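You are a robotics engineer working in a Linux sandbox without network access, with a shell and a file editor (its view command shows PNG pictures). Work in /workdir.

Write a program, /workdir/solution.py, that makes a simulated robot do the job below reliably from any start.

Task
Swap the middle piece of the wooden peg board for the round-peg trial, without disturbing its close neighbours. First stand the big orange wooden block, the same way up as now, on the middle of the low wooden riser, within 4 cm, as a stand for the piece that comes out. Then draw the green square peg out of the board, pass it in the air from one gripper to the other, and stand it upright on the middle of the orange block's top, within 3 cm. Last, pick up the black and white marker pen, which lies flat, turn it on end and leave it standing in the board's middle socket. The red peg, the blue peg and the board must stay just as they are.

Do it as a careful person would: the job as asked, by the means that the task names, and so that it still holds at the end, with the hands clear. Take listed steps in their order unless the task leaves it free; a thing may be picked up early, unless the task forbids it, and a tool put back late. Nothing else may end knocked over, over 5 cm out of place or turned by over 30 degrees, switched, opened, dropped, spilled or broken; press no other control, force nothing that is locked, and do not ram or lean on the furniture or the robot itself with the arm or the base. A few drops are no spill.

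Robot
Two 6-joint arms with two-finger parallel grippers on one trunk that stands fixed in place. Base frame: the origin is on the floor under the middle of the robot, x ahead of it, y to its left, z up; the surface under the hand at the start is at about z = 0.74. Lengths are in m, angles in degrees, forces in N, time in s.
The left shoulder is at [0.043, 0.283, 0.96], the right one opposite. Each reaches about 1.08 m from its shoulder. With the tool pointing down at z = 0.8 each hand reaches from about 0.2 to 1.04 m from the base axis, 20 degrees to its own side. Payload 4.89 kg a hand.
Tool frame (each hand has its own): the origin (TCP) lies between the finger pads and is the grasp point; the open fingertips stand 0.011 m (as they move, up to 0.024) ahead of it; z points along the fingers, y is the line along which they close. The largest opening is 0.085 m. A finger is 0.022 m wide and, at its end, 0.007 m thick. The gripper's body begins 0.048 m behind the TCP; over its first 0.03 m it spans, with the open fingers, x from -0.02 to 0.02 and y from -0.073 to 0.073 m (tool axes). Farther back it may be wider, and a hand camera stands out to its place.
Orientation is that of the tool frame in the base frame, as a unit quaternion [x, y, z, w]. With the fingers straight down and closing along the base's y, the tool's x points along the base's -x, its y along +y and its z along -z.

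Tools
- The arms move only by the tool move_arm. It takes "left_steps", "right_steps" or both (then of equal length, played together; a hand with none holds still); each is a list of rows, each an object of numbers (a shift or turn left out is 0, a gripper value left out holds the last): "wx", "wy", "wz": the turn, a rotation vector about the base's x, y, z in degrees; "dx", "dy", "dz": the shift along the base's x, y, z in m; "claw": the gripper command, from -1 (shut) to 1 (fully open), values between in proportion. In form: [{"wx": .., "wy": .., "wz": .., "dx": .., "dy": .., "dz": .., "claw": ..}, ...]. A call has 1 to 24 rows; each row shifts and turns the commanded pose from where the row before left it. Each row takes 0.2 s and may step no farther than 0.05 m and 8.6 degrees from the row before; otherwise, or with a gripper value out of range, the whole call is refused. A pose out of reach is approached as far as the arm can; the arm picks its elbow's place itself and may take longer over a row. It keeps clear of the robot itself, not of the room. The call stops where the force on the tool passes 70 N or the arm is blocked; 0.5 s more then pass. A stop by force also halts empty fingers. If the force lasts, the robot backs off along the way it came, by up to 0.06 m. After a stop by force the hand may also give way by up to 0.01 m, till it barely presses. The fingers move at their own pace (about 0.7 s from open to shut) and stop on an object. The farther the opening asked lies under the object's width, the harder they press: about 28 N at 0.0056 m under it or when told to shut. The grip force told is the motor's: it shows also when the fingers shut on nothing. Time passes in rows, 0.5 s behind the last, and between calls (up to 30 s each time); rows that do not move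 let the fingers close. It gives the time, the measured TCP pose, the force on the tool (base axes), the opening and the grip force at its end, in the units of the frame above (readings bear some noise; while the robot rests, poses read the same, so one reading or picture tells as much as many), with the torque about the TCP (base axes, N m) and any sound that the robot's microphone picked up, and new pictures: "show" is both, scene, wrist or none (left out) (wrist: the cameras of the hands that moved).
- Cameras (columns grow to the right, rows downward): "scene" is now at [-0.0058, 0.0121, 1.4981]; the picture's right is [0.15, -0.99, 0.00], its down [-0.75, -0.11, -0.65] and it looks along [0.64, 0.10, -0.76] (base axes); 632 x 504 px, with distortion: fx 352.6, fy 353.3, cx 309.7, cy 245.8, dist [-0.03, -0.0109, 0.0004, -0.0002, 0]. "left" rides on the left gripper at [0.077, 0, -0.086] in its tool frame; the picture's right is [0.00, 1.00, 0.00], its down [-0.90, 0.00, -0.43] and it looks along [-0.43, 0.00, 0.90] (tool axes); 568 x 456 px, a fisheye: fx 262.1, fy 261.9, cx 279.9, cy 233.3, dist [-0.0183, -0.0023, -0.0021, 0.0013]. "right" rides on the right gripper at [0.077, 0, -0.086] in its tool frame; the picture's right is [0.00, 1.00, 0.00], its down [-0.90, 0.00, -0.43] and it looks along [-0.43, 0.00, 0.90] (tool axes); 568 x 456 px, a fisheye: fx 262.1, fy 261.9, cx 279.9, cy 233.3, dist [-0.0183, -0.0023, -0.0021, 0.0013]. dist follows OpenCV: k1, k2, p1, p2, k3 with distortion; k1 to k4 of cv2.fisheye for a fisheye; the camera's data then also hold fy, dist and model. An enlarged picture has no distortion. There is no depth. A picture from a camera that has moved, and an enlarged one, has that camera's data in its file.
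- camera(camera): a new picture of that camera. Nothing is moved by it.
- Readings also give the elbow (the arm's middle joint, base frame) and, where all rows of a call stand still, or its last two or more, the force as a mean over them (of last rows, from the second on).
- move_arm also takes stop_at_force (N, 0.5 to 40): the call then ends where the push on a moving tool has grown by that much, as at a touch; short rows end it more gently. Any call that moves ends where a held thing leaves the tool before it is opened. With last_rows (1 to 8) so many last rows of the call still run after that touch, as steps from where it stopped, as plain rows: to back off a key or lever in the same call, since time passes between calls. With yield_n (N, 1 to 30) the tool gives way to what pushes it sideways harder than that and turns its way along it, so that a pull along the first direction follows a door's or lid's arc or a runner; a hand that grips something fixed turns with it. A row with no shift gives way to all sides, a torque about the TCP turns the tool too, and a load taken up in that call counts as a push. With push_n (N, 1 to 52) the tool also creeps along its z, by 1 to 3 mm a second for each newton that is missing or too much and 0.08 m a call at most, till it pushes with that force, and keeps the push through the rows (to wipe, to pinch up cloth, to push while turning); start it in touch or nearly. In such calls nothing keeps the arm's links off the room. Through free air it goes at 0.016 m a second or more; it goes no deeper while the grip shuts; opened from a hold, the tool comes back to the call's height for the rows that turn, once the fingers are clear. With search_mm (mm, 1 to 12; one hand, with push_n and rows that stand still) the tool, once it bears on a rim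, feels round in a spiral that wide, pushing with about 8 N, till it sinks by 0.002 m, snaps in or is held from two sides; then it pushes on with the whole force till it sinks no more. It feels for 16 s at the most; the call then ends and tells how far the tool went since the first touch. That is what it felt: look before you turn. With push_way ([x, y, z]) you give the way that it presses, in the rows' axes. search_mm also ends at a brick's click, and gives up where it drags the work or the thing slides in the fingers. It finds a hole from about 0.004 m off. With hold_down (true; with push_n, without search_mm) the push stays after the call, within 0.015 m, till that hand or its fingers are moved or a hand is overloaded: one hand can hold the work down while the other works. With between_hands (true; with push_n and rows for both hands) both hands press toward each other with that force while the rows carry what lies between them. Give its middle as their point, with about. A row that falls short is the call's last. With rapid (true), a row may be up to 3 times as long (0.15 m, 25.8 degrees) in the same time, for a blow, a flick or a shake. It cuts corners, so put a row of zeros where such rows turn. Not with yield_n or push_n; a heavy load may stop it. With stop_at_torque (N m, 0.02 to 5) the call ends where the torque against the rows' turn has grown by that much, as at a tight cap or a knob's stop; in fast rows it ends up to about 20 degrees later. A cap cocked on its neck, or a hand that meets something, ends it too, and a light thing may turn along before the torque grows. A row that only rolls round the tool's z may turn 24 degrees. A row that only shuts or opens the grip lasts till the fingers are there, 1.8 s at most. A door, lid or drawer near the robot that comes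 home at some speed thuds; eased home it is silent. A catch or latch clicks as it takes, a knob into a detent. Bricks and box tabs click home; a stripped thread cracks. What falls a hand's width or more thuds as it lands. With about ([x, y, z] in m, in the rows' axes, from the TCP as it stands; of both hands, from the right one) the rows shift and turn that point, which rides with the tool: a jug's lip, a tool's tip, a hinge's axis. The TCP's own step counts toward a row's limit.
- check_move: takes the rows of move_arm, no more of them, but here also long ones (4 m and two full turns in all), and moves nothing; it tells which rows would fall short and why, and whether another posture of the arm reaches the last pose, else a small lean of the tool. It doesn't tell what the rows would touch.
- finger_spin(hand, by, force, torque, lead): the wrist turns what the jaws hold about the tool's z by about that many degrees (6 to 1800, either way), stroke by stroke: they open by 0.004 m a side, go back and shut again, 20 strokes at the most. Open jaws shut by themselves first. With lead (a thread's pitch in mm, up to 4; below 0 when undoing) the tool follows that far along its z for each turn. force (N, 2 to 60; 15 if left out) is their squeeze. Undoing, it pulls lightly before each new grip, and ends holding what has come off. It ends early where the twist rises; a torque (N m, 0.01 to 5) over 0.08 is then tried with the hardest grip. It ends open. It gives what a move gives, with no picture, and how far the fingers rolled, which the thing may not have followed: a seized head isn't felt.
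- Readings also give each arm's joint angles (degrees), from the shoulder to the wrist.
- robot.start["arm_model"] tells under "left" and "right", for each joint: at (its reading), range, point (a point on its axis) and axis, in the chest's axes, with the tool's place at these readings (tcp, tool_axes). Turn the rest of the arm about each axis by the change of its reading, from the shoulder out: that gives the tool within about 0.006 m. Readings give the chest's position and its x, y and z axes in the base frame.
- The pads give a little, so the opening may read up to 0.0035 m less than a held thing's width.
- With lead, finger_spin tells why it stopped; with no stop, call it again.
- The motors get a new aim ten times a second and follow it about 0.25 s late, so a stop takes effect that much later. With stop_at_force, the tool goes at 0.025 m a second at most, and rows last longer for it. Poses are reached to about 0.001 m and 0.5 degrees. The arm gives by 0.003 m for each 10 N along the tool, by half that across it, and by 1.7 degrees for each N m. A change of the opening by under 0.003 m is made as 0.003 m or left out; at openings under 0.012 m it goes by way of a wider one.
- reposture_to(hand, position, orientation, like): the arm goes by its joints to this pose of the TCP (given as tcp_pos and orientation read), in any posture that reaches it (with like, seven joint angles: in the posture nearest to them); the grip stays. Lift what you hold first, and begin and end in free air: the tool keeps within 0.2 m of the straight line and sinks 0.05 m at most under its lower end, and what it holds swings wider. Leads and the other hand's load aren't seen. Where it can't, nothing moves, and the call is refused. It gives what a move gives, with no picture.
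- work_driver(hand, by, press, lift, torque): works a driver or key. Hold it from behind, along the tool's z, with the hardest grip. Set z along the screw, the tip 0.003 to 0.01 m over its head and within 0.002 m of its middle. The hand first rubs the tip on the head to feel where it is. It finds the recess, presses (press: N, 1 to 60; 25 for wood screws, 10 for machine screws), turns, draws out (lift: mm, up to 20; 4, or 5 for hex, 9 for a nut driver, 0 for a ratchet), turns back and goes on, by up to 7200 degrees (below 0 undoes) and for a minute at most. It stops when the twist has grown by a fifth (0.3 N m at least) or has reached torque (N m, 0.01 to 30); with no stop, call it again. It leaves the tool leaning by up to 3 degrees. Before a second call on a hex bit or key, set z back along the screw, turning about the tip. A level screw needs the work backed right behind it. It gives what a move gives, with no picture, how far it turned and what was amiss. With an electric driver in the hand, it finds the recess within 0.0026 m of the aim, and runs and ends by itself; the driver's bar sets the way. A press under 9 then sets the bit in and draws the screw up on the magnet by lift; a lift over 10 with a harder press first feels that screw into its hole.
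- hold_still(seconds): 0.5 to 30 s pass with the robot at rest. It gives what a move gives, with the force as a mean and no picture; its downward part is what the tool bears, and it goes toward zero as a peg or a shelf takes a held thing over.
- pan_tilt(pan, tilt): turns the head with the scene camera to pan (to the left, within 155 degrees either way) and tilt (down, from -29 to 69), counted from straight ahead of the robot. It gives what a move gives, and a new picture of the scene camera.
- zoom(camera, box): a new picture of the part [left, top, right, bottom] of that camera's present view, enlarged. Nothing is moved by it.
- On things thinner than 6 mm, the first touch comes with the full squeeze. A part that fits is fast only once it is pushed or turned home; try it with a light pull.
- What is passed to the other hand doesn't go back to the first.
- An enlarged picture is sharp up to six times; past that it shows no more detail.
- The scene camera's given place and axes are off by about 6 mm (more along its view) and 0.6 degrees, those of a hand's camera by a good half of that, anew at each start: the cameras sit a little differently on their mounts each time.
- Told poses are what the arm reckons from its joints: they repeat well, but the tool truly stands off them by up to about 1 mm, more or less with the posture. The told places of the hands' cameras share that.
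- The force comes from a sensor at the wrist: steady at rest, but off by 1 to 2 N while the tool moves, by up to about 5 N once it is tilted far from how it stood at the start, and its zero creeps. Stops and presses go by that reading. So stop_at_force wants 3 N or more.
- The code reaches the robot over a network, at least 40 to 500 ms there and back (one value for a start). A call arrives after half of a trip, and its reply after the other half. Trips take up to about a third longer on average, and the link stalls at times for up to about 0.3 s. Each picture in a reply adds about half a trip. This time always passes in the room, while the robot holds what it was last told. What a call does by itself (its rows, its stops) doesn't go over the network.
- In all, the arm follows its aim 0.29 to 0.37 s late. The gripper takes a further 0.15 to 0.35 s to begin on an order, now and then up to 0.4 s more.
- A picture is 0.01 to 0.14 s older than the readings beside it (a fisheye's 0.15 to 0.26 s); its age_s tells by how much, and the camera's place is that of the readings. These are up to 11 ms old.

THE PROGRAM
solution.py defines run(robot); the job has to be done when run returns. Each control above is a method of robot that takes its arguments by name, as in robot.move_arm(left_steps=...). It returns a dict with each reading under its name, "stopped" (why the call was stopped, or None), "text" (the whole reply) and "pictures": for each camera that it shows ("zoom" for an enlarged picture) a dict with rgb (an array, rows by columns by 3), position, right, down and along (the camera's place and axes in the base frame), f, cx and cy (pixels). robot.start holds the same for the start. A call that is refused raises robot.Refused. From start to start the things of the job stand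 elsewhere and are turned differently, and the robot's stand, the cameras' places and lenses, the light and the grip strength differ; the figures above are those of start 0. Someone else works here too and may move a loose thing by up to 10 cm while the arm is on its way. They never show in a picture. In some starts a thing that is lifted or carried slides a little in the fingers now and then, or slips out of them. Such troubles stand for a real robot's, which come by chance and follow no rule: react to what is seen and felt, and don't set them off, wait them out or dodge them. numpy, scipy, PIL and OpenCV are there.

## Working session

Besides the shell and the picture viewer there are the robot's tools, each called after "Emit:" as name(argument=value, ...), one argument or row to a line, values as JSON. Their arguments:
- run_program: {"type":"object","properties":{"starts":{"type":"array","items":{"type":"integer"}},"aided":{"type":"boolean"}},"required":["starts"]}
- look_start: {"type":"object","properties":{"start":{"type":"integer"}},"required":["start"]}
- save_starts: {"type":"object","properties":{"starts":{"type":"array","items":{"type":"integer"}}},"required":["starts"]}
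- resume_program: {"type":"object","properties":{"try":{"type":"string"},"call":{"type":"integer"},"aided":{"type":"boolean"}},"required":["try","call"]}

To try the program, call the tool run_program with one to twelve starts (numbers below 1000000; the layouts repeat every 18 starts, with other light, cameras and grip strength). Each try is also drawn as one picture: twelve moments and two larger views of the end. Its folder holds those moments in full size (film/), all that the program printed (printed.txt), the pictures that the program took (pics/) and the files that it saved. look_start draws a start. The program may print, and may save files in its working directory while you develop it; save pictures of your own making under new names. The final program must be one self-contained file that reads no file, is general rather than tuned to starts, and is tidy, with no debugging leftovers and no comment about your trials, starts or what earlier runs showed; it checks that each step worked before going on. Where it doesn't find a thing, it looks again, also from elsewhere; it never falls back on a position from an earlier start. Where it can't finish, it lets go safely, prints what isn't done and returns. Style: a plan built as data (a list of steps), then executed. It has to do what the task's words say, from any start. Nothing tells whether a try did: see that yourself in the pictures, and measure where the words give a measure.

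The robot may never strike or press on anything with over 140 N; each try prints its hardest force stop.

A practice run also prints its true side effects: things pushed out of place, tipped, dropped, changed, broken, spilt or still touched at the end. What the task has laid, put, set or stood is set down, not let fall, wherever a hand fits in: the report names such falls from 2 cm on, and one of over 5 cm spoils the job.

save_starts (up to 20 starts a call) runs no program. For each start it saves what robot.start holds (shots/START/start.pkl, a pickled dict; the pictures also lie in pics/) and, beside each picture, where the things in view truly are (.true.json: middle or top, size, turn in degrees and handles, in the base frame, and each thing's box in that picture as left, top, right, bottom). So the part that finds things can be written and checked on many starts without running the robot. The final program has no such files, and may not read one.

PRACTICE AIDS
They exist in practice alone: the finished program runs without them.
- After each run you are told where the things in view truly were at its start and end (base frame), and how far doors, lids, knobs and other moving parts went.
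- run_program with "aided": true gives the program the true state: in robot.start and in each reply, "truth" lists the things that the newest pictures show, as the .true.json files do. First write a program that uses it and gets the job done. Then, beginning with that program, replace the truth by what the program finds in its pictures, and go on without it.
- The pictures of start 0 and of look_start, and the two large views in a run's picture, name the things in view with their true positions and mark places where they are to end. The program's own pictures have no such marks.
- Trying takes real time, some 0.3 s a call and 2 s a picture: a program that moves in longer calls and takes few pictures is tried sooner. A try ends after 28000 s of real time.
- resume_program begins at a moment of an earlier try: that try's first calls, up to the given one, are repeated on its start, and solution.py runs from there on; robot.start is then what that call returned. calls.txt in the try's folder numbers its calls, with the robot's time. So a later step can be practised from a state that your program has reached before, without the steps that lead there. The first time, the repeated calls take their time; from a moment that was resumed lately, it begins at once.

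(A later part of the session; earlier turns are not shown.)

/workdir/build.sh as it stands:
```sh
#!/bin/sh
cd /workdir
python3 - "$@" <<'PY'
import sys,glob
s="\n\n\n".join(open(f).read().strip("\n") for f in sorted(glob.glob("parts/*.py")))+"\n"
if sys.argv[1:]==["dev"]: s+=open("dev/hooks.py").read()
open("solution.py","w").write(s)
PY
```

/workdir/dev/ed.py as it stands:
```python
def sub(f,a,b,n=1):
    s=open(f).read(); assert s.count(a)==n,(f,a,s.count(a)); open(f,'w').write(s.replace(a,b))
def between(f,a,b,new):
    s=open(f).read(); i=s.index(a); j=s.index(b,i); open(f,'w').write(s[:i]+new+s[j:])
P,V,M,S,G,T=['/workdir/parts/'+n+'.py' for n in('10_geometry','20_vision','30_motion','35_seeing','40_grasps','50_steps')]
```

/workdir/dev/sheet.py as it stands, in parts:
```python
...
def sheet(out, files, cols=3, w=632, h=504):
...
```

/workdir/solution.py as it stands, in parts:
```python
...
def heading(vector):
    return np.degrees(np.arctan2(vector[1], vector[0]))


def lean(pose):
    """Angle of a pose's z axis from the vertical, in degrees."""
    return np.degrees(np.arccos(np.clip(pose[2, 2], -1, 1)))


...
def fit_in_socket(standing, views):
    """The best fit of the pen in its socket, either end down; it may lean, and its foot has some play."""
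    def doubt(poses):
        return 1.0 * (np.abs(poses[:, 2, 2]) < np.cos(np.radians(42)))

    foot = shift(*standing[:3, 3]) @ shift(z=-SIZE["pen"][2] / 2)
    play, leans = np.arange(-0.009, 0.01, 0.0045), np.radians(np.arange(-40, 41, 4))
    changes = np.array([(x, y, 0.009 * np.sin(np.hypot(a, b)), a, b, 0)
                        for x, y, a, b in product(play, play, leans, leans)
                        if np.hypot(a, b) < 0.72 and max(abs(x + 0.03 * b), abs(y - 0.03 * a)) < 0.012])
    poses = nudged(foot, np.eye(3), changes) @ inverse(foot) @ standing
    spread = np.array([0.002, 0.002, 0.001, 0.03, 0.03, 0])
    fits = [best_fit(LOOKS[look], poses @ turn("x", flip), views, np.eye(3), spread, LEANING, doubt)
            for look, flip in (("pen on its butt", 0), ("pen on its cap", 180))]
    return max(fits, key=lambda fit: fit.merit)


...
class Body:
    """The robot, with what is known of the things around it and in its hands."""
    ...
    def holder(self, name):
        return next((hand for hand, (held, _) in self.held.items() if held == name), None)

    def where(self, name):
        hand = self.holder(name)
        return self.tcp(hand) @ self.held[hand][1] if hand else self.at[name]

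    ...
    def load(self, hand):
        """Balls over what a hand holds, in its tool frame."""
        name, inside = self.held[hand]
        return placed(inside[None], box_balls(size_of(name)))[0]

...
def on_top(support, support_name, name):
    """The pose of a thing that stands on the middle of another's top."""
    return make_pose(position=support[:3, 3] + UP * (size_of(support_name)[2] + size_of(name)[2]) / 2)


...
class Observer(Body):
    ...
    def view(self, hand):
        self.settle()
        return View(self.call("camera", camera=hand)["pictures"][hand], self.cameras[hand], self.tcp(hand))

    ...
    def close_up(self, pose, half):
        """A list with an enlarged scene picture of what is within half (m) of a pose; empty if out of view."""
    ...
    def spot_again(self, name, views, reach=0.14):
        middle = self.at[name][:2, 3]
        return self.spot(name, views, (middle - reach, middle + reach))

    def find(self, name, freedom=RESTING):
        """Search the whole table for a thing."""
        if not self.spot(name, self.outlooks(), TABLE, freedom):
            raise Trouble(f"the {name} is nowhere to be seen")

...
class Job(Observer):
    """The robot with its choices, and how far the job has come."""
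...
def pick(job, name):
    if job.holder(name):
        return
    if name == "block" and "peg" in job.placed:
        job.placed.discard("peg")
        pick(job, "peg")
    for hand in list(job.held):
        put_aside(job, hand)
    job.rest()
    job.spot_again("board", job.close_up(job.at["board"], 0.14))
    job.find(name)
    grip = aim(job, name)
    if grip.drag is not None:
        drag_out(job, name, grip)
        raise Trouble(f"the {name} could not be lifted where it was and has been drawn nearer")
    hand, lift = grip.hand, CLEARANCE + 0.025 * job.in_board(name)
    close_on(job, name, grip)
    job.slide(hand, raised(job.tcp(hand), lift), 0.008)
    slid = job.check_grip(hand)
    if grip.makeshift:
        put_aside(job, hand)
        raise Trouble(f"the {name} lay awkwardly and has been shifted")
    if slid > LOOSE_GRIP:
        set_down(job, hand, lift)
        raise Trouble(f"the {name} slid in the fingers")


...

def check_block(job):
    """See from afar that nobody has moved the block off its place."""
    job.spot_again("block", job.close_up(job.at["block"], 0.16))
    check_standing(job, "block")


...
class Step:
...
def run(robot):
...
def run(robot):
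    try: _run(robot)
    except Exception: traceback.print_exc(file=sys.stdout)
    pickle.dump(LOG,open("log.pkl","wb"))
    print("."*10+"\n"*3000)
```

```bash
cd /workdir && ./build.sh && wc -l solution.py && awk 'length>120' solution.py; grep -n -i -E 'truth|pickle|open\(|debug|hook|trial|start [0-9]|TODO|print' solution.py; python3 - <<'EOF'
import ast,re,collections
src=open('/workdir/solution.py').read(); t=ast.parse(src)
names=[]
for n in ast.walk(t):
    if isinstance(n,(ast.FunctionDef,ast.ClassDef)): names.append(n.name)
for n in t.body:
    if isinstance(n,ast.Assign): names+= [x.id for x in n.targets if isinstance(x,ast.Name)]
    if isinstance(n,(ast.Import,ast.ImportFrom)): names+=[a.asname or a.name for a in n.names]
print('unused:',[n for n in names if len(re.findall(r'\b'+n+r'\b',src))<2])
print('dups:',[n for n,c in collections.Counter(names).items() if c>1])
for f in ast.walk(t):
    if isinstance(f,ast.FunctionDef):
        st={x.id for x in ast.walk(f) if isinstance(x,ast.Name) and isinstance(x.ctx,ast.Store)}|{a.arg for a in f.args.args}
        ld={x.id for x in ast.walk(f) if isinstance(x,ast.Name) and isinstance(x.ctx,ast.Load)}
        u=st-ld-{'_','self'}
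        if u: print(f.name,u)
EOF
grep -n '#' solution.py | grep -v '# -----' | cut -c1-170
```

```text
1820 solution.py
1811:        print(f"{step.title}: {trouble}")
1815:            print("Not done:", "; ".join(step.title for step in PLAN[index:] if step.thing not in job.placed))
1820:    print("The job is done.")
unused: ['run']
dups: ['__init__', 'doubt', 'outline', 'misses']
16:    "board": np.array([0.220, 0.080, 0.042]),   # x runs from the red peg to the blue one
17:    "peg": np.array([0.030, 0.030, 0.085]),     # the green one; "red" and "blue" are of the same size
18:    "pen": np.array([0.018, 0.018, 0.135]),     # z runs from the butt to the cap
286:    boxes: list                     # (pose, size) of the things that stand about
287:    walls: list                     # the same for what cannot be passed over
288:    other_arm: np.ndarray           # balls
289:    load: np.ndarray = None         # balls of the held thing in the tool frame
290:    hazards: list = ()              # (weight, pose, size) of what a falling load should not hit
360:            eased = 1 + np.argmax(self.arm.slack(path[1:9]) >= 0)   # the arm may have to leave a tight posture first
367:# How much a pixel looks like a colour, from log(red / green), log(green / blue) and log brightness,
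368:# each taken relative to the wood of the table.
379:PALM_EDGE = np.array([0.017, 0.0, -0.048, 1.0])     # in the tool frame; a hand's camera sees nothing below it
525:    symmetry: int       # degrees of turn about z after which it looks the same
610:    whole: int          # how many outline points were looked for, in the picture or out of it
672:    match: float        # the share of the outline that lies on edges
699:SLANTS = {"peg": range(15, 85, 8), "pen": (*range(50, 85, 6), *range(100, 135, 6))}     # of a rod that is propped up
823:CLEARANCE = 0.03        # how high a hand and its load pass over what is below them
824:PACE = {"block": 0.005, "peg": 0.02, "pen": 0.02, None: 0.04}      # the length of a row, by what is carried
825:HAZARDS = {"red": 0.2, "blue": 0.2, "riser": 0.04}     # what a load is kept away from, and how much so
862:        self.at = {}        # name -> pose of a thing that stands or lies somewhere
863:        self.held = {}      # hand -> (name, pose of the thing in the tool frame)
864:        self.lost = {}      # name -> pose in which a thing slipped out of the fingers
865:        self.walls = []     # (pose, size) of the rooms that the arms keep out of
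866:        self.moved = False  # whether an arm may still be settling
1044:    if name == "peg" and lean(pose) > 45:     # a peg that topples leaves its foot behind
1059:        self.table = None       # a picture of the table with the arms out of the way
1156:        if name == "block" and name in self.at:     # where a picture leaves doubt, it has stayed where it was
1230:HOVER = 0.09            # height over a thing from which the hand looks at it
1233:PAUSE_HEIGHT = {"block": 0.03, "peg": 0.035, "pen": SOCKET_DEPTH + 0.025}     # over its place
1335:    makeshift: bool = False     # it only does to put the thing somewhere else
1336:    drag: np.ndarray = None     # if given, the thing is not lifted but drawn along by this shift
1345:        self.taker = None       # the hand that the peg has been passed to
1346:        self.setbacks = 0       # with each one, the choices stray further from the usual ones
1371:            if name == "block":     # it had best stay in reach if somebody moves it
1504:BRUSH_N = 3.0           # about the block's weight
1505:LOOSE_GRIP = 0.01       # a thing that has slid this far in the fingers is gripped anew
1507:MOST_SETBACKS = 12      # for each thing
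```

```bash
cd /workdir && grep -h 'spot board' runs/01[5-8]*/printed.txt runs/024*/printed.txt | awk '{print $4}' | sort | uniq -c; cat > /tmp/e.py <<'EOF'
exec(open('dev/ed.py').read())
sub(T,'''    job.spot_again("board", job.close_up(job.at["board"], 0.14))
''','''    if not job.spot_again("board", job.close_up(job.at["board"], 0.14)):
        job.find("board")
''')
sub(T,'''    check_block(job)
    for name in ("peg", "pen"):
''','''    check_block(job)
    for name in ("block", "peg", "pen"):
''')
EOF
python3 /tmp/e.py; ./build.sh; timeout 200 python3 dev/fake.py 3 | cut -c1-60; md5sum solution.py; rm -rf dev/parts_v9; cp -r parts dev/parts_v9; tail -3 solution.py
```

```text
    296 True
== 3 The job is done.
    g:bL [-37. -18.] sl60 [0.41 0.02 0.81] 3s | p:bL [130. -
021550942dfcb091526bad422ca13a1d  solution.py
        if thing and not job.holder(thing):
            index = [step.thing for step in PLAN].index(thing)
    print("The job is done.")
```

Emit:
run_program(
  starts=[1000,1001,1002,1003,1004,1005,1006,1007,1008,1009,1010,1011],
)

```text
start 1000: the program ran to its end; ended at 447 s after 234 calls; force stops 0; side effects: none; picture: runs/025_start1000/film.png
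truly, at the start (base frame, m): wooden block middle [0.384, -0.201, 0.786], turned -87.0 degrees; wooden riser top [0.946, -0.247, 0.813], turned -90.0 degrees; green square peg middle [0.63, -0.109, 0.794], turned -90.0 degrees; marker pen middle [0.348, 0.295, 0.749], turned 70.0 degrees; middle peg socket top [0.63, -0.109, 0.752], turned -90.0 degrees; red square peg middle [0.63, -0.039, 0.794], turned -90.0 degrees; blue square peg middle [0.63, -0.179, 0.794], turned -90.0 degrees; peg board middle [0.63, -0.109, 0.761], turned -90.0 degrees; loose 5 mm hex key middle [0.775, 0.372, 0.742], turned -65.0 degrees
truly, at the end (base frame, m): wooden block middle [0.948, -0.248, 0.859], turned -31.0 degrees; green square peg middle [0.951, -0.25, 0.948], turned 170.0 degrees; marker pen middle [0.629, -0.11, 0.819], turned -83.0 degrees; middle peg socket top [0.63, -0.109, 0.752], turned -90.0 degrees; red square peg middle [0.63, -0.039, 0.794], turned -90.0 degrees; blue square peg middle [0.63, -0.179, 0.794], turned -90.0 degrees; thin hex key middle [0.525, 0.59, 0.741], turned 97.0 degrees
pick up the orange block: the block is not where it was
The job is done.

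start 1001: the program ran to its end; ended at 546 s after 290 calls; force stops 0; side effects: none; picture: runs/025_start1001/film.png
truly, at the start (base frame, m): wooden block middle [0.382, -0.145, 0.786], turned -55.0 degrees; wooden riser top [0.896, -0.22, 0.813], turned -90.0 degrees; green square peg middle [0.58, -0.082, 0.794], turned -90.0 degrees; marker pen middle [0.291, 0.241, 0.749], turned 177.0 degrees; middle peg socket top [0.58, -0.082, 0.752], turned -90.0 degrees; red square peg middle [0.58, -0.012, 0.794], turned -90.0 degrees; blue square peg middle [0.58, -0.152, 0.794], turned -90.0 degrees; loose 5 mm hex key middle [0.725, 0.221, 0.742], turned -65.0 degrees; dark hex key middle [0.666, 0.353, 0.741], turned 15.0 degrees; 4 mm hex key middle [0.828, 0.243, 0.749], turned -101.0 degrees; 6 mm hex key middle [0.832, 0.244, 0.749], turned -101.0 degrees; 7 mm hex key middle [0.835, 0.251, 0.746], turned -101.0 degrees; peg board middle [0.58, -0.082, 0.761], turned -90.0 degrees; 8 mm hex key middle [0.843, 0.261, 0.746], turned -101.0 degrees; hex key holder middle [0.874, 0.26, 0.755], turned -101.0 degrees; thin hex key middle [0.475, 0.44, 0.741], turned 97.0 degrees
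truly, at the end (base frame, m): wooden block middle [0.895, -0.219, 0.859], turned -131.0 degrees; wooden riser top [0.896, -0.22, 0.813], turned -90.0 degrees; green square peg middle [0.899, -0.22, 0.948], turned -180.0 degrees; marker pen middle [0.582, -0.082, 0.819], turned 95.0 degrees; middle peg socket top [0.58, -0.082, 0.752], turned -90.0 degrees; red square peg middle [0.58, -0.012, 0.794], turned -90.0 degrees; blue square peg middle [0.58, -0.152, 0.794], turned -90.0 degrees; thin hex key middle [0.475, 0.44, 0.741], turned 97.0 degrees; wooden cube middle [0.56, 0.76, 0.765], turned -78.0 degrees
truly, parts that move: socket screw turns from 0 (shut) to 270 (open) degrees: 0 at the start, 0 to 0 on the way, 0 at the end
stand the block on the middle of the riser: the block slid in the fingers
stand the pen in the middle socket: the pen slipped out of the left hand
The job is done.

start 1002: the program ran to its end; ended at 367 s after 210 calls; force stops 0; side effects: none; picture: runs/025_start1002/film.png
truly, at the start (base frame, m): wooden block middle [0.389, 0.275, 0.786], turned 13.0 degrees; wooden riser top [0.946, 0.083, 0.813], turned -90.0 degrees; green square peg middle [0.63, 0.222, 0.794], turned -90.0 degrees; marker pen middle [0.501, 0.393, 0.749], turned -126.0 degrees; middle peg socket top [0.63, 0.222, 0.752], turned -90.0 degrees; red square peg middle [0.63, 0.292, 0.794], turned -90.0 degrees; blue square peg middle [0.63, 0.152, 0.794], turned -90.0 degrees; peg board middle [0.63, 0.222, 0.761], turned -90.0 degrees; thin hex key middle [0.525, 0.69, 0.741], turned 97.0 degrees
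truly, at the end (base frame, m): wooden block middle [0.946, 0.083, 0.859], turned 130.0 degrees; wooden riser top [0.946, 0.083, 0.813], turned -90.0 degrees; green square peg middle [0.947, 0.083, 0.948], turned -40.0 degrees; marker pen middle [0.629, 0.222, 0.819], turned -84.0 degrees; middle peg socket top [0.63, 0.222, 0.752], turned -90.0 degrees; red square peg middle [0.63, 0.292, 0.794], turned -90.0 degrees; blue square peg middle [0.63, 0.152, 0.794], turned -90.0 degrees
The job is done.

start 1003: the program ran to its end; ended at 593 s after 282 calls; force stops 0; side effects: none; picture: runs/025_start1003/film.png
truly, at the start (base frame, m): wooden block middle [0.345, -0.042, 0.786], turned 94.0 degrees; wooden riser top [0.996, -0.096, 0.813], turned -90.0 degrees; green square peg middle [0.68, 0.042, 0.794], turned -90.0 degrees; marker pen middle [0.556, 0.454, 0.749], turned 12.0 degrees; middle peg socket top [0.68, 0.042, 0.752], turned -90.0 degrees; red square peg middle [0.68, 0.112, 0.794], turned -90.0 degrees; blue square peg middle [0.68, -0.028, 0.794], turned -90.0 degrees; thin hex key middle [0.575, 0.54, 0.741], turned 97.0 degrees; dark hex key middle [0.766, 0.453, 0.741], turned 15.0 degrees; loose 5 mm hex key middle [0.825, 0.321, 0.742], turned -65.0 degrees; peg board middle [0.68, 0.042, 0.761], turned -90.0 degrees
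truly, at the end (base frame, m): wooden block middle [0.996, -0.096, 0.859], turned -130.0 degrees; wooden riser top [0.996, -0.096, 0.813], turned -90.0 degrees; green square peg middle [0.996, -0.097, 0.948], turned -101.0 degrees; marker pen middle [0.679, 0.042, 0.819], turned -85.0 degrees; middle peg socket top [0.68, 0.042, 0.752], turned -90.0 degrees; red square peg middle [0.68, 0.112, 0.794], turned -90.0 degrees; blue square peg middle [0.68, -0.028, 0.794], turned -90.0 degrees; thin hex key middle [0.575, 0.54, 0.741], turned 97.0 degrees
stand the peg on the middle of the block: the peg slipped out of the right hand
draw the green peg out of the board: the peg lay awkwardly and has been shifted
The job is done.

start 1004: the program ran to its end; ended at 333 s after 203 calls; force stops 0; side effects: none; picture: runs/025_start1004/film.png
truly, at the start (base frame, m): wooden block middle [0.472, -0.012, 0.786], turned -71.0 degrees; wooden riser top [0.946, 0.006, 0.813], turned -90.0 degrees; green square peg middle [0.63, 0.144, 0.794], turned -90.0 degrees; marker pen middle [0.347, 0.316, 0.749], turned 59.0 degrees; middle peg socket top [0.63, 0.144, 0.752], turned -90.0 degrees; red square peg middle [0.63, 0.214, 0.794], turned -90.0 degrees; blue square peg middle [0.63, 0.074, 0.794], turned -90.0 degrees; peg board middle [0.63, 0.144, 0.761], turned -90.0 degrees; loose 5 mm hex key middle [0.775, 0.521, 0.742], turned -65.0 degrees
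truly, at the end (base frame, m): wooden block middle [0.945, 0.005, 0.859], turned -50.0 degrees; wooden riser top [0.946, 0.006, 0.813], turned -90.0 degrees; green square peg middle [0.945, 0.006, 0.948], turned -40.0 degrees; marker pen middle [0.631, 0.143, 0.819], turned 97.0 degrees; middle peg socket top [0.63, 0.144, 0.752], turned -90.0 degrees; red square peg middle [0.63, 0.214, 0.794], turned -90.0 degrees; blue square peg middle [0.63, 0.074, 0.794], turned -90.0 degrees
The job is done.

start 1005: the program ran to its end; ended at 641 s after 375 calls; force stops 0; side effects: none; picture: runs/025_start1005/film.png
truly, at the start (base frame, m): wooden block middle [0.439, 0.244, 0.786], turned 13.0 degrees; wooden riser top [0.996, 0.052, 0.813], turned -90.0 degrees; green square peg middle [0.68, 0.191, 0.794], turned -90.0 degrees; marker pen middle [0.442, 0.575, 0.749], turned 42.0 degrees; middle peg socket top [0.68, 0.191, 0.752], turned -90.0 degrees; red square peg middle [0.68, 0.261, 0.794], turned -90.0 degrees; blue square peg middle [0.68, 0.121, 0.794], turned -90.0 degrees; peg board middle [0.68, 0.191, 0.761], turned -90.0 degrees; thin hex key middle [0.575, 0.64, 0.741], turned 97.0 degrees
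truly, at the end (base frame, m): wooden block middle [0.994, 0.052, 0.859], turned 130.0 degrees; wooden riser top [0.996, 0.052, 0.813], turned -90.0 degrees; green square peg middle [0.995, 0.051, 0.948], turned -39.0 degrees; marker pen middle [0.679, 0.19, 0.819], turned 121.0 degrees; middle peg socket top [0.68, 0.191, 0.752], turned -90.0 degrees; red square peg middle [0.68, 0.261, 0.794], turned -90.0 degrees; blue square peg middle [0.68, 0.121, 0.794], turned -90.0 degrees; thin hex key middle [0.575, 0.64, 0.741], turned 97.0 degrees
pass the peg to the other gripper: the peg slipped out of the right hand
stand the pen in the middle socket: the pen slipped out of the left hand
stand the pen in the middle socket: the pen slipped out of the left hand
stand the pen in the middle socket: the pen slipped out of the left hand
stand the pen in the middle socket: the pen slipped out of the right hand
stand the pen in the middle socket: the pen slipped out of the left hand
The job is done.

start 1006: the program ran to its end; ended at 394 s after 223 calls; force stops 0; side effects: none; picture: runs/025_start1006/film.png
truly, at the start (base frame, m): wooden block middle [0.389, 0.054, 0.786], turned 13.0 degrees; wooden riser top [0.946, -0.138, 0.813], turned -90.0 degrees; green square peg middle [0.63, 0.001, 0.794], turned -90.0 degrees; marker pen middle [0.525, 0.183, 0.749], turned 151.0 degrees; middle peg socket top [0.63, 0.001, 0.752], turned -90.0 degrees; red square peg middle [0.63, 0.071, 0.794], turned -90.0 degrees; blue square peg middle [0.63, -0.069, 0.794], turned -90.0 degrees; peg board middle [0.63, 0.001, 0.761], turned -90.0 degrees; loose 5 mm hex key middle [0.775, 0.271, 0.742], turned -65.0 degrees; thin hex key middle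 [0.525, 0.49, 0.741], turned 97.0 degrees; dark hex key middle [0.716, 0.403, 0.741], turned 15.0 degrees
truly, at the end (base frame, m): wooden block middle [0.945, -0.137, 0.859], turned -140.0 degrees; wooden riser top [0.946, -0.138, 0.813], turned -90.0 degrees; green square peg middle [0.947, -0.137, 0.948], turned -150.0 degrees; marker pen middle [0.633, 0.001, 0.819], turned 95.0 degrees; middle peg socket top [0.63, 0.001, 0.752], turned -90.0 degrees; red square peg middle [0.63, 0.071, 0.794], turned -90.0 degrees; blue square peg middle [0.63, -0.069, 0.794], turned -90.0 degrees; thin hex key middle [0.525, 0.49, 0.741], turned 97.0 degrees; socket screw middle [0.71, 0.67, 0.779], turned to 0.0 degrees (shut 0.0, open 270.0); wooden cube middle [0.61, 0.81, 0.765], turned -78.0 degrees
truly, parts that move: socket screw turns from 0 (shut) to 270 (open) degrees: 0 at the start, 0 to 0 on the way, 0 at the end
The job is done.

start 1007: the program ran to its end; ended at 1563 s after 653 calls; force stops 0; side effects: none; picture: runs/025_start1007/film.png
truly, at the start (base frame, m): wooden block middle [0.439, 0.254, 0.786], turned 13.0 degrees; wooden riser top [0.996, 0.062, 0.813], turned -90.0 degrees; green square peg middle [0.68, 0.201, 0.794], turned -90.0 degrees; marker pen middle [0.534, 0.413, 0.749], turned -111.0 degrees; middle peg socket top [0.68, 0.201, 0.752], turned -90.0 degrees; red square peg middle [0.68, 0.271, 0.794], turned -90.0 degrees; blue square peg middle [0.68, 0.131, 0.794], turned -90.0 degrees; thin hex key middle [0.575, 0.74, 0.741], turned 97.0 degrees
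truly, at the end (base frame, m): wooden block middle [0.997, 0.062, 0.859], turned -50.0 degrees; wooden riser top [0.996, 0.062, 0.813], turned -90.0 degrees; green square peg middle [0.997, 0.061, 0.948], turned -90.0 degrees; marker pen middle [0.703, 0.175, 0.806], turned -45.0 degrees; middle peg socket top [0.68, 0.199, 0.752], turned -90.0 degrees; red square peg middle [0.68, 0.269, 0.794], turned -90.0 degrees; blue square peg middle [0.68, 0.13, 0.794], turned -91.0 degrees; thin hex key middle [0.575, 0.74, 0.741], turned 97.0 degrees
stand the block on the middle of the riser: the block slipped out of the left hand
stand the block on the middle of the riser: the block slipped out of the left hand
stand the peg on the middle of the block: the peg slipped out of the left hand
draw the green peg out of the board: the peg slipped out of the left hand
stand the pen in the middle socket: the pen slipped out of the left hand
stand the pen in the middle socket: the pen slipped out of the left hand
pick up the marker pen: the fingers missed the pen
pick up the marker pen: the pen is not where it was
pick up the marker pen: the pen is not where it was
pick up the marker pen: the pen is not where it was
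pick up the marker pen: the pen is not where it was
pick up the marker pen: the pen is not where it was
pick up the marker pen: the pen is not where it was
pick up the marker pen: the pen is not where it was
pick up the marker pen: the pen is not where it was
pick up the marker pen: the pen is not where it was
pick up the marker pen: the pen is not where it was
Not done: pick up the marker pen; stand the pen in the middle socket; take the hands clear and check the result

start 1008: the program ran to its end; ended at 438 s after 210 calls; force stops 0; side effects: none; picture: runs/025_start1008/film.png
truly, at the start (base frame, m): wooden block middle [0.386, -0.149, 0.786], turned -52.0 degrees; wooden riser top [0.821, -0.188, 0.813], turned -90.0 degrees; green square peg middle [0.505, -0.05, 0.794], turned -90.0 degrees; marker pen middle [0.561, 0.401, 0.749], turned -84.0 degrees; middle peg socket top [0.505, -0.05, 0.752], turned -90.0 degrees; red square peg middle [0.505, 0.02, 0.794], turned -90.0 degrees; blue square peg middle [0.505, -0.12, 0.794], turned -90.0 degrees; wooden riser middle [0.821, -0.188, 0.776], turned -90.0 degrees; peg board middle [0.505, -0.05, 0.761], turned -90.0 degrees; loose 5 mm hex key middle [0.725, 0.371, 0.742], turned -65.0 degrees
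truly, at the end (base frame, m): wooden block middle [0.821, -0.188, 0.859], turned -70.0 degrees; wooden riser top [0.821, -0.188, 0.813], turned -90.0 degrees; green square peg middle [0.824, -0.189, 0.948], turned -50.0 degrees; marker pen middle [0.504, -0.051, 0.819], turned -65.0 degrees; middle peg socket top [0.505, -0.05, 0.752], turned -90.0 degrees; red square peg middle [0.505, 0.02, 0.794], turned -90.0 degrees; blue square peg middle [0.505, -0.12, 0.794], turned -90.0 degrees; dark hex key middle [0.666, 0.503, 0.741], turned 15.0 degrees
truly, parts that move: socket screw turns from 0 (shut) to 270 (open) degrees: 0 at the start, 0 to 0 on the way, 0 at the end
The job is done.

start 1009: the program ran to its end; ended at 739 s after 361 calls; force stops 0; side effects: none; picture: runs/025_start1009/film.png
truly, at the start (base frame, m): wooden block middle [0.344, -0.057, 0.786], turned -147.0 degrees; wooden riser top [0.915, -0.188, 0.813], turned -90.0 degrees; green square peg middle [0.599, -0.05, 0.794], turned -90.0 degrees; marker pen middle [0.557, 0.216, 0.749], turned -166.0 degrees; middle peg socket top [0.599, -0.05, 0.752], turned -90.0 degrees; red square peg middle [0.599, 0.02, 0.794], turned -90.0 degrees; blue square peg middle [0.599, -0.12, 0.794], turned -90.0 degrees; loose 5 mm hex key middle [0.775, 0.372, 0.742], turned -65.0 degrees
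truly, at the end (base frame, m): wooden block middle [0.915, -0.187, 0.859], turned 140.0 degrees; green square peg middle [0.919, -0.187, 0.948], turned -40.0 degrees; marker pen middle [0.598, -0.049, 0.819], turned 47.0 degrees; middle peg socket top [0.599, -0.05, 0.752], turned -90.0 degrees; red square peg middle [0.599, 0.02, 0.794], turned -90.0 degrees; blue square peg middle [0.599, -0.12, 0.794], turned -90.0 degrees; thin hex key middle [0.525, 0.59, 0.741], turned 97.0 degrees
stand the block on the middle of the riser: the block slid in the fingers
pick up the orange block: the block slid in the fingers
stand the block on the middle of the riser: the block did not touch down where it should
stand the pen in the middle socket: the pen slipped out of the right hand
stand the pen in the middle socket: the pen slipped out of the right hand
The job is done.

start 1010: the program ran to its end; ended at 441 s after 235 calls; force stops 0; side effects: none; picture: runs/025_start1010/film.png
truly, at the start (base frame, m): wooden block middle [0.375, -0.136, 0.786], turned 78.0 degrees; wooden riser top [0.908, -0.238, 0.813], turned -90.0 degrees; green square peg middle [0.592, -0.1, 0.794], turned -90.0 degrees; marker pen middle [0.626, 0.212, 0.749], turned -101.0 degrees; middle peg socket top [0.592, -0.1, 0.752], turned -90.0 degrees; red square peg middle [0.592, -0.03, 0.794], turned -90.0 degrees; blue square peg middle [0.592, -0.17, 0.794], turned -90.0 degrees; peg board middle [0.592, -0.1, 0.761], turned -90.0 degrees; wooden riser middle [0.908, -0.238, 0.776], turned -90.0 degrees
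truly, at the end (base frame, m): wooden block middle [0.908, -0.237, 0.859], turned 140.0 degrees; green square peg middle [0.907, -0.237, 0.948], turned -170.0 degrees; marker pen middle [0.591, -0.1, 0.819], turned -86.0 degrees; middle peg socket top [0.592, -0.1, 0.752], turned -90.0 degrees; red square peg middle [0.592, -0.03, 0.794], turned -90.0 degrees; blue square peg middle [0.592, -0.17, 0.794], turned -90.0 degrees
truly, parts that move: socket screw turns from 0 (shut) to 270 (open) degrees: 0 at the start, 0 to 0 on the way, 0 at the end
pick up the orange block: the block is not where it was
The job is done.

start 1011: the program ran to its end; ended at 368 s after 216 calls; force stops 0; side effects: none; picture: runs/025_start1011/film.png
truly, at the start (base frame, m): wooden block middle [0.409, 0.022, 0.786], turned 143.0 degrees; wooden riser top [0.896, 0.049, 0.813], turned -90.0 degrees; green square peg middle [0.58, 0.187, 0.794], turned -90.0 degrees; marker pen middle [0.471, 0.54, 0.749], turned -87.0 degrees; middle peg socket top [0.58, 0.187, 0.752], turned -90.0 degrees; red square peg middle [0.58, 0.257, 0.794], turned -90.0 degrees; blue square peg middle [0.58, 0.117, 0.794], turned -90.0 degrees; loose 5 mm hex key middle [0.725, 0.472, 0.742], turned -65.0 degrees; dark hex key middle [0.666, 0.604, 0.741], turned 15.0 degrees; 4 mm hex key middle [0.828, 0.493, 0.749], turned -101.0 degrees; peg board middle [0.58, 0.187, 0.761], turned -90.0 degrees; 6 mm hex key middle [0.832, 0.494, 0.749], turned -101.0 degrees; 7 mm hex key middle [0.835, 0.501, 0.746], turned -101.0 degrees; hex key holder middle [0.874, 0.51, 0.755], turned -101.0 degrees; 8 mm hex key middle [0.843, 0.511, 0.746], turned -101.0 degrees; thin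 hex key middle [0.475, 0.69, 0.741], turned 97.0 degrees
truly, at the end (base frame, m): wooden block middle [0.897, 0.048, 0.859], turned -50.0 degrees; wooden riser top [0.896, 0.049, 0.813], turned -90.0 degrees; green square peg middle [0.899, 0.048, 0.948], turned -30.0 degrees; marker pen middle [0.579, 0.187, 0.819], turned -86.0 degrees; middle peg socket top [0.58, 0.187, 0.752], turned -90.0 degrees; red square peg middle [0.58, 0.257, 0.794], turned -90.0 degrees; blue square peg middle [0.58, 0.117, 0.794], turned -90.0 degrees; thin hex key middle [0.475, 0.69, 0.741], turned 97.0 degrees; dark hex key middle [0.666, 0.604, 0.741], turned 15.0 degrees
truly, parts that move: socket screw turns from 0 (shut) to 270 (open) degrees: 0 at the start, 0 to 0 on the way, 0 at the end
The job is done.
```

View /workdir/runs/025_start1007/film.png

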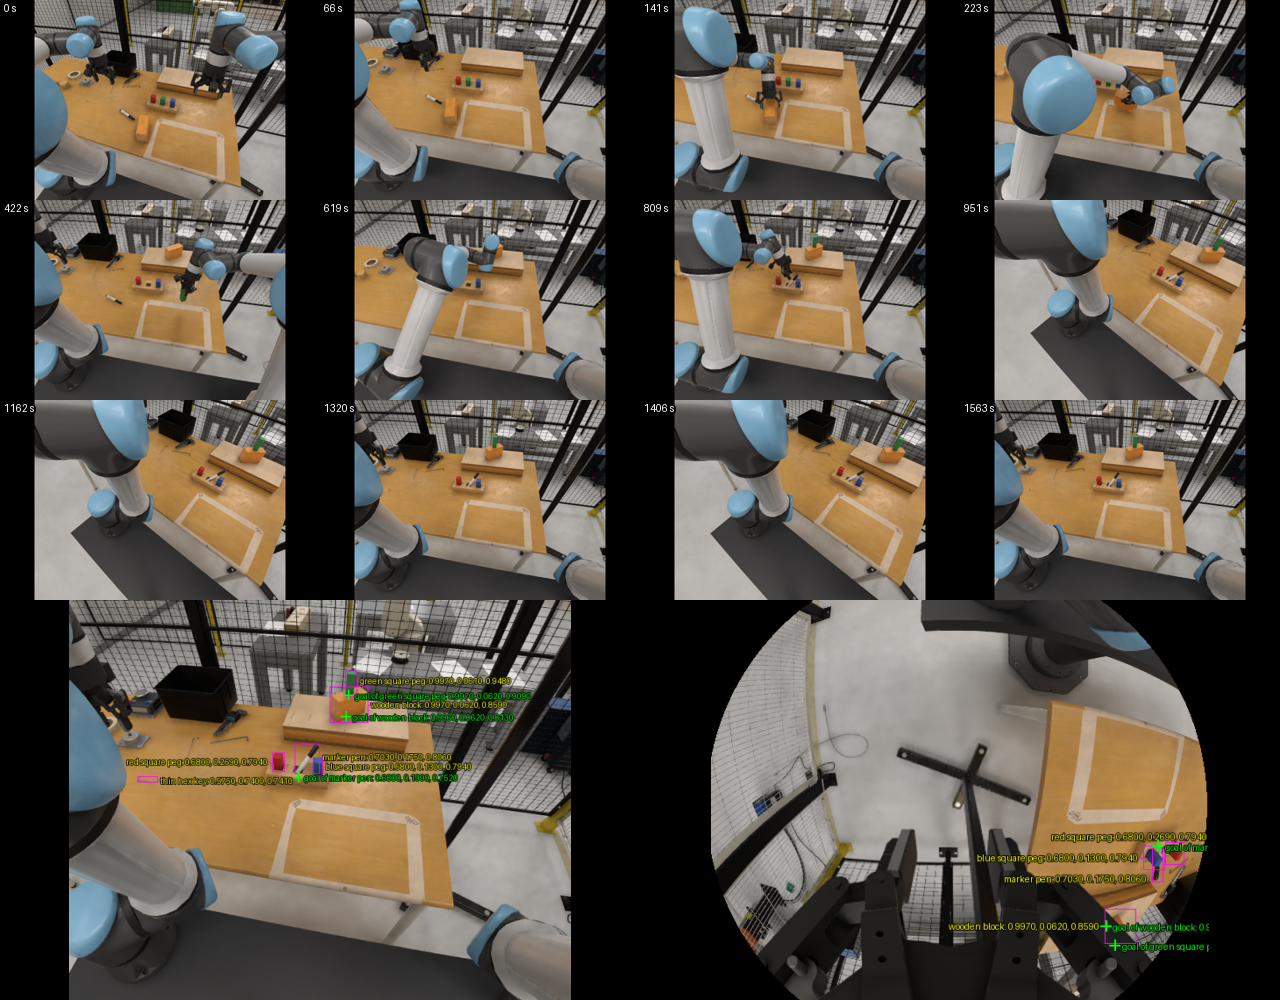

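```bash
cd /workdir; ls runs/025_start1007/pics/*.png | sed 's/.*\///;s/.png//' | sort -n | awk -F_ '$1>330 && $1<480' | tr '\n' ' '; echo; awk '$1>=330 && $1<=440 {printf "%s %s %s; ",$1,$2,substr($4,1,5)}' runs/025_start1007/calls.txt
```

```text
338_left 339_zoom 343_zoom 344_scene 345_zoom 350_left 353_left 360_left 361_zoom 369_zoom 370_scene 371_zoom 376_left 379_left 386_left 387_zoom 392_left 393_zoom 400_zoom 401_scene 402_zoom 407_left 412_left 417_left 421_left 431_zoom 432_scene 433_zoom 434_scene 435_zoom 440_left 445_zoom 446_scene 447_zoom 452_left 457_left 462_left 468_left 473_zoom 474_scene 475_zoom 476_scene 477_zoom 
330 686.5 zoom; 331 688.7 pan_t; 332 706.1 zoom; 333 711.8 move_; 334 712.2 check; 335 717.1 move_; 336 718.5 hold_; 337 718.9 camer; 338 722.7 move_; 339 724.1 hold_; 340 724.6 camer; 341 727.6 move_; 342 729.6 move_; 343 731.1 hold_; 344 733.5 move_; 345 734.9 hold_; 346 735.4 camer; 347 736.1 zoom; 348 738.2 check; 349 743.1 move_; 350 748.0 move_; 351 749.4 hold_; 352 749.9 camer; 353 750.5 zoom; 354 753.2 move_; 355 754.7 hold_; 356 757.3 move_; 357 757.7 check; 358 762.4 move_; 359 763.8 hold_; 360 764.2 zoom; 361 766.5 pan_t; 362 775.3 zoom; 363 780.4 move_; 364 780.8 check; 365 785.1 move_; 366 786.6 hold_; 367 787.0 camer; 368 791.8 move_; 369 792.3 check; 370 794.5 move_; 371 796.0 hold_; 372 796.4 camer; 373 799.6 move_; 374 800.0 check; 375 802.1 move_; 376 803.6 hold_; 377 804.0 camer; 378 808.7 move_; 379 810.2 hold_; 380 810.6 camer; 381 813.8 move_; 382 816.2 move_; 383 817.6 hold_; 384 819.7 move_; 385 822.7 move_; 386 825.4 move_; 387 825.9 check; 388 830.1 move_; 389 831.5 hold_; 390 832.0 zoom; 391 834.1 pan_t; 392 839.5 zoom; 393 845.8 pan_t; 394 850.1 zoom; 395 853.5 move_; 396 854.1 check; 397 858.3 move_; 398 859.8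 hold_; 399 860.3 camer; 400 866.5 move_; 401 867.0 check; 402 871.0 move_; 403 872.5 hold_; 404 872.9 zoom; 405 875.4 pan_t; 406 882.5 zoom; 407 886.2 move_; 408 886.7 check; 409 890.9 move_; 410 892.4 hold_; 411 892.8 camer; 412 898.8 move_; 413 899.2 check; 414 901.6 move_; 415 903.1 hold_; 416 903.6 camer; 417 909.5 move_; 418 910.0 check; 419 912.0 move_; 420 913.4 hold_; 421 913.8 camer; 422 919.9 move_; 423 920.4 check; 424 922.8 move_; 425 924.2 hold_; 426 924.7 camer; 427 930.7 move_; 428 931.2 check; 429 935.3 move_; 430 936.7 hold_; 431 937.1 zoom; 432 939.1 pan_t; 433 944.5 zoom; 434 950.6 pan_t; 435 955.4 zoom; 436 958.9 move_; 437 959.4 check; 438 963.7 move_; 439 965.1 hold_; 440 965.5 camer; 
```

```bash
cd /workdir && python3 - <<'EOF'
from PIL import Image
import glob
ks=[392,393,402,407,412,417,421,433,435,440,452,457]
W=Image.new('RGB',(4*380,3*305))
for i,k in enumerate(ks):
    f=glob.glob(f'runs/025_start1007/pics/{k}_*.png')[0]; W.paste(Image.open(f).convert('RGB').resize((380,305)),(380*(i%4),305*(i//4)))
W.save('dev/sheet.png')
EOF
```

```text
(no output)
```

View /workdir/dev/sheet.png

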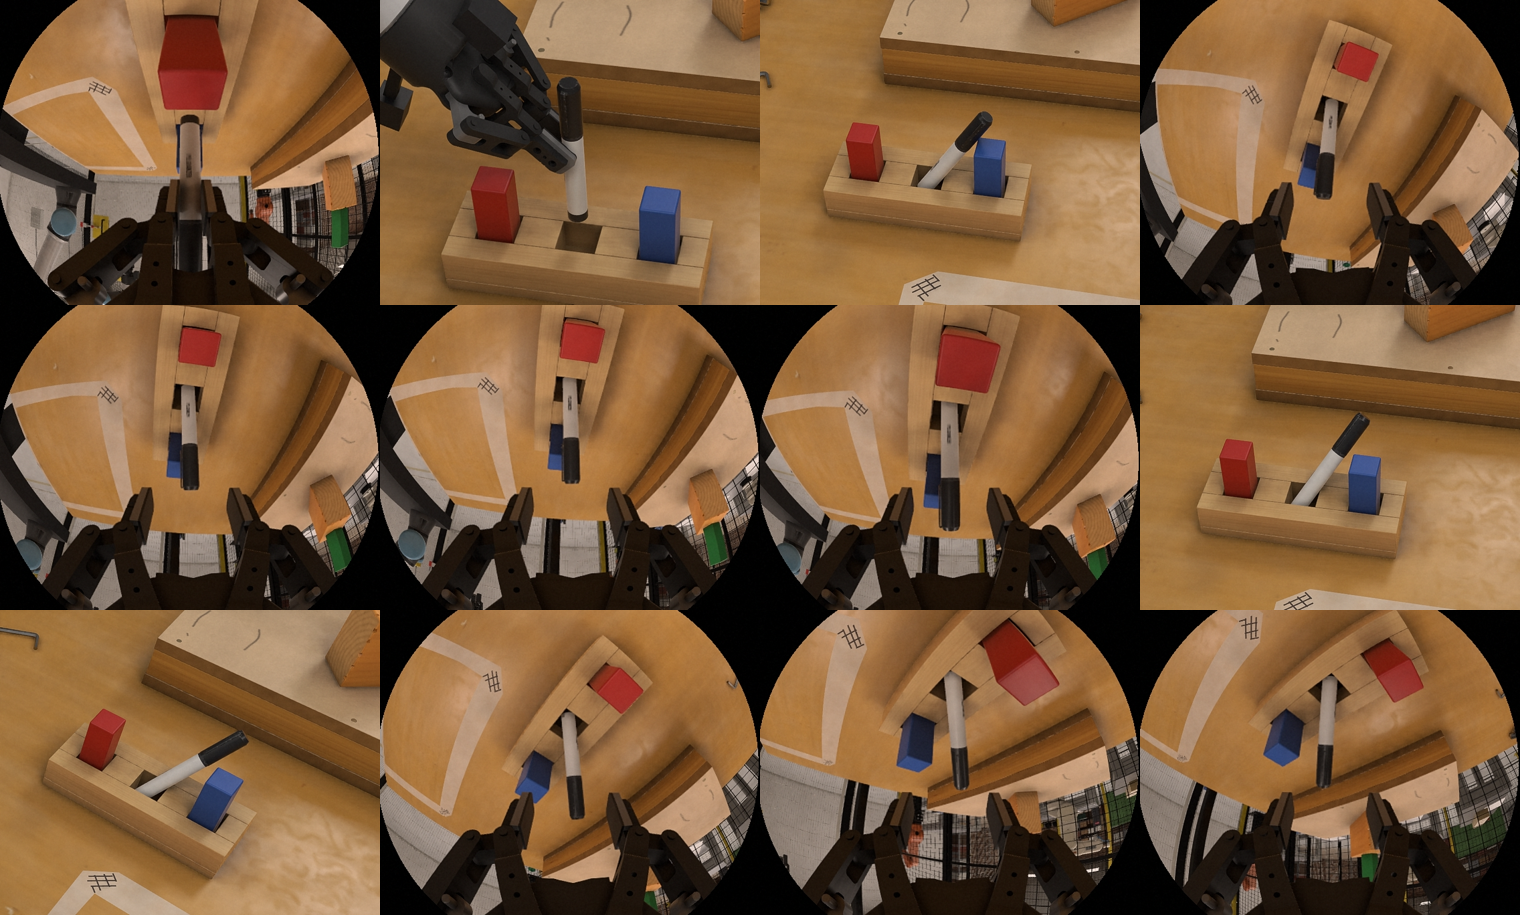

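```bash
cd /workdir && cat > dev/mkresume2.py <<'EOF'
# resume without a log: survey anew, then go on with the pen.  usage: start [extra]
import pickle,sys,subprocess
st=pickle.load(open(f'/workdir/shots/{sys.argv[1]}/start.pkl','rb'))
subprocess.run(['/workdir/build.sh','dev'])
open('/workdir/solution.py','a').write(f'''
_init=Job.__init__
def init(self,robot):
    robot.start.update(arm_model={st["arm_model"]!r}); robot.start["chest position"]={list(st["chest position"])!r}
    _init(self,robot)
Job.__init__=init
def skip(job,_):
    job.at["peg"]=on_top(job.at["block"],"block","peg"); job.placed=set(("block","peg")); job.lost["pen"]=np.eye(4); job.at.pop("pen",None)
PLAN=PLAN[:2]+[Step("skip",skip)]+PLAN[2:]
_grasp=Body.grasp
def grasp(self,h,n):
    r=_grasp(self,h,n); self.view(h); self.close_up(self.at["board"],.1); t=self.true[n]; print("   at grasp",t["centre"],t["tilt"],t["yaw"],"F",self.reading[h+"_ft_force"],self.true["blue"]["centre"]); return r
Body.grasp=grasp
_err0=_err
def _err(self,n):
    if n!="pen" or n not in getattr(self,"true",dict()) or (n not in self.at and not self.holder(n)): return _err0(self,n)
    P=self.where(n); t=self.true[n]
    return f"err {{((P[:3,3]-t['centre'])*1000).round(1)}} lean {{lean(P):.0f}} hd {{heading(P[:3,2]):.0f}} true {{t['centre']}} yaw {{t['yaw']}} tilt {{t['tilt']}}"
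MOST_SETBACKS=6
''')
EOF
python3 - <<'EOF'
import sys; sys.path.insert(0,'.')
exec(open('/workdir/dev/ed.py').read())
sub(V,'np.cos(np.radians(42)))','np.cos(np.radians(52)))')
sub(V,'np.radians(np.arange(-40, 41, 4))\n    changes = np.array([(x, y, 0.009','np.radians(np.arange(-44, 45, 4))\n    changes = np.array([(x, y, 0.009')
sub(V,'np.hypot(a, b) < 0.72','np.hypot(a, b) < 0.87')
EOF
```

```text
(no output)
```

Emit:
save_starts(
  starts=[1007],
)

```text
shots/1007: start.pkl, pics/000_scene.true.json, pics/000_right.true.json, pics/000_left.true.json
```

```bash
cd /workdir && python3 dev/mkresume2.py 1007 && python3 -c "import ast;ast.parse(open('solution.py').read())"
```

```text
(no output)
```

Emit:
resume_program(
  try="025_start1007",
  call=359,
  aided=true,
)

```text
start 1007: the program ran to its end; ended at 985 s after 109 calls; force stops 0; side effects: none; picture: runs/027_start1007/film.png
truly, at the start (base frame, m): wooden block middle [0.439, 0.254, 0.786], turned 13.0 degrees; wooden riser top [0.996, 0.062, 0.813], turned -90.0 degrees; green square peg middle [0.68, 0.201, 0.794], turned -90.0 degrees; marker pen middle [0.534, 0.413, 0.749], turned -111.0 degrees; middle peg socket top [0.68, 0.201, 0.752], turned -90.0 degrees; red square peg middle [0.68, 0.271, 0.794], turned -90.0 degrees; blue square peg middle [0.68, 0.131, 0.794], turned -90.0 degrees; thin hex key middle [0.575, 0.74, 0.741], turned 97.0 degrees
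truly, at the end (base frame, m): wooden block middle [0.997, 0.062, 0.859], turned -50.0 degrees; wooden riser top [0.996, 0.062, 0.813], turned -90.0 degrees; green square peg middle [0.997, 0.061, 0.948], turned -90.0 degrees; marker pen middle [0.68, 0.202, 0.819], turned -91.0 degrees; middle peg socket top [0.68, 0.201, 0.752], turned -90.0 degrees; red square peg middle [0.68, 0.272, 0.794], turned -90.0 degrees; blue square peg middle [0.68, 0.132, 0.794], turned -90.0 degrees; thin hex key middle [0.575, 0.74, 0.741], turned 97.0 degrees
```

```bash
cd /workdir; grep -v '^\s*$' runs/027_start1007/printed.txt | cut -c1-190 | tail -42
```

```text
 772.3 fence_off edge -0.30
 774.5 spot board True  m 1.00/1.00
 783.6 spot riser True  m 0.61/0.85/0.88
 786.7 spot block True err [11.9 -2.8  3.5] true tilt 0 m 0.87/0.30/0.92
 870.9 spot riser True err [ 1.  -0.8  0.8] true tilt 0 m 0.62/0.61/0.88
 874.0 spot pen True err [ 13.6   8.8 -21. ] lean 90 hd -21 true [0.685, 0.175, 0.812] yaw -79.0 tilt 56 m 0.43/0.57/0.23
 874.0 spot board True err [ 0.6  1.5 -0.1] true tilt 0 m 1.00
       in socket [0.6882 0.1758 0.8138] lean 34.3 match 0.91
       in socket [0.6817 0.176  0.814 ] lean 38.7 match 0.97
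 883.5 spot pen True err [-3.3  1.   2. ] lean 39 hd -67 true [0.685, 0.175, 0.812] yaw -79.0 tilt 56 m 0.60/0.24/0.97
 883.5 choose_grip pen left [  0.679   0.182   0.834 -66.997   0.      6.301] False None | lean 39 hd -67
       in socket [0.6854 0.1749 0.8163] lean 25.9 match 0.94
 901.7 spot pen True err [ 0.4 -0.1  4.3] lean 26 hd -84 true [0.685, 0.175, 0.812] yaw -79.0 tilt 56 m 0.21/0.45/0.94
 901.7 choose_grip pen left [  0.684   0.185   0.835 -83.696   0.     19.126] False None | lean 26 hd -84
       in socket [0.6856 0.1778 0.8194] lean 22.1 match 0.92
 911.0 spot pen True err [0.6 2.8 7.4] lean 22 hd -81 true [0.685, 0.175, 0.812] yaw -79.0 tilt 56 m 0.22/0.47/0.92
       in socket [0.6858 0.1759 0.8153] lean 25.2 match 0.93
 918.2 spot pen True err [0.8 0.9 3.3] lean 25 hd -80 true [0.685, 0.175, 0.812] yaw -79.0 tilt 56 m 0.20/0.47/0.93
       in socket [0.6859 0.1758 0.8155] lean 24.7 match 0.96
 925.2 spot pen True err [0.9 0.8 3.5] lean 25 hd -80 true [0.685, 0.175, 0.812] yaw -79.0 tilt 56 m 0.17/0.45/0.96
 932.1 still_there pen True m 0.55
 939.0 grasp left pen True 0.0168
   at grasp [0.684, 0.175, 0.812] 56 -80.0 F [0.0, 0.3, 0.7] [0.68, 0.132, 0.794]
 944.9 check_grip left pen slid 3.5 lean 34.2 err [ 0.8  0.9 -0.2] lean 34 hd -80 true [0.684, 0.175, 0.867] yaw -80.0 tilt 56 m 0.72
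 944.9 choose_place pen [  0.682   0.224   0.831 -94.929   0.824  54.478]
 953.0 check_grip left pen slid 0.7 lean 1.1 err [2.1 0.2 0.1] lean 1 hd 34 true [0.679, 0.202, 0.876] yaw 16.0 tilt 90 m 0.59
 963.2   stopped: put stopped in row 11 (left hand): the force on the tool changed by as much as was asked; the 
       in socket [0.6815 0.2029 0.8198] lean 0.1 match 0.77
 980.7 spot block True err [ 2.8 -0.8  0.1] true tilt 0 m 0.77/0.92/0.92
       in socket [0.6798 0.2024 0.8189] lean 6.4 match 1.00
The job is done.
..........
```

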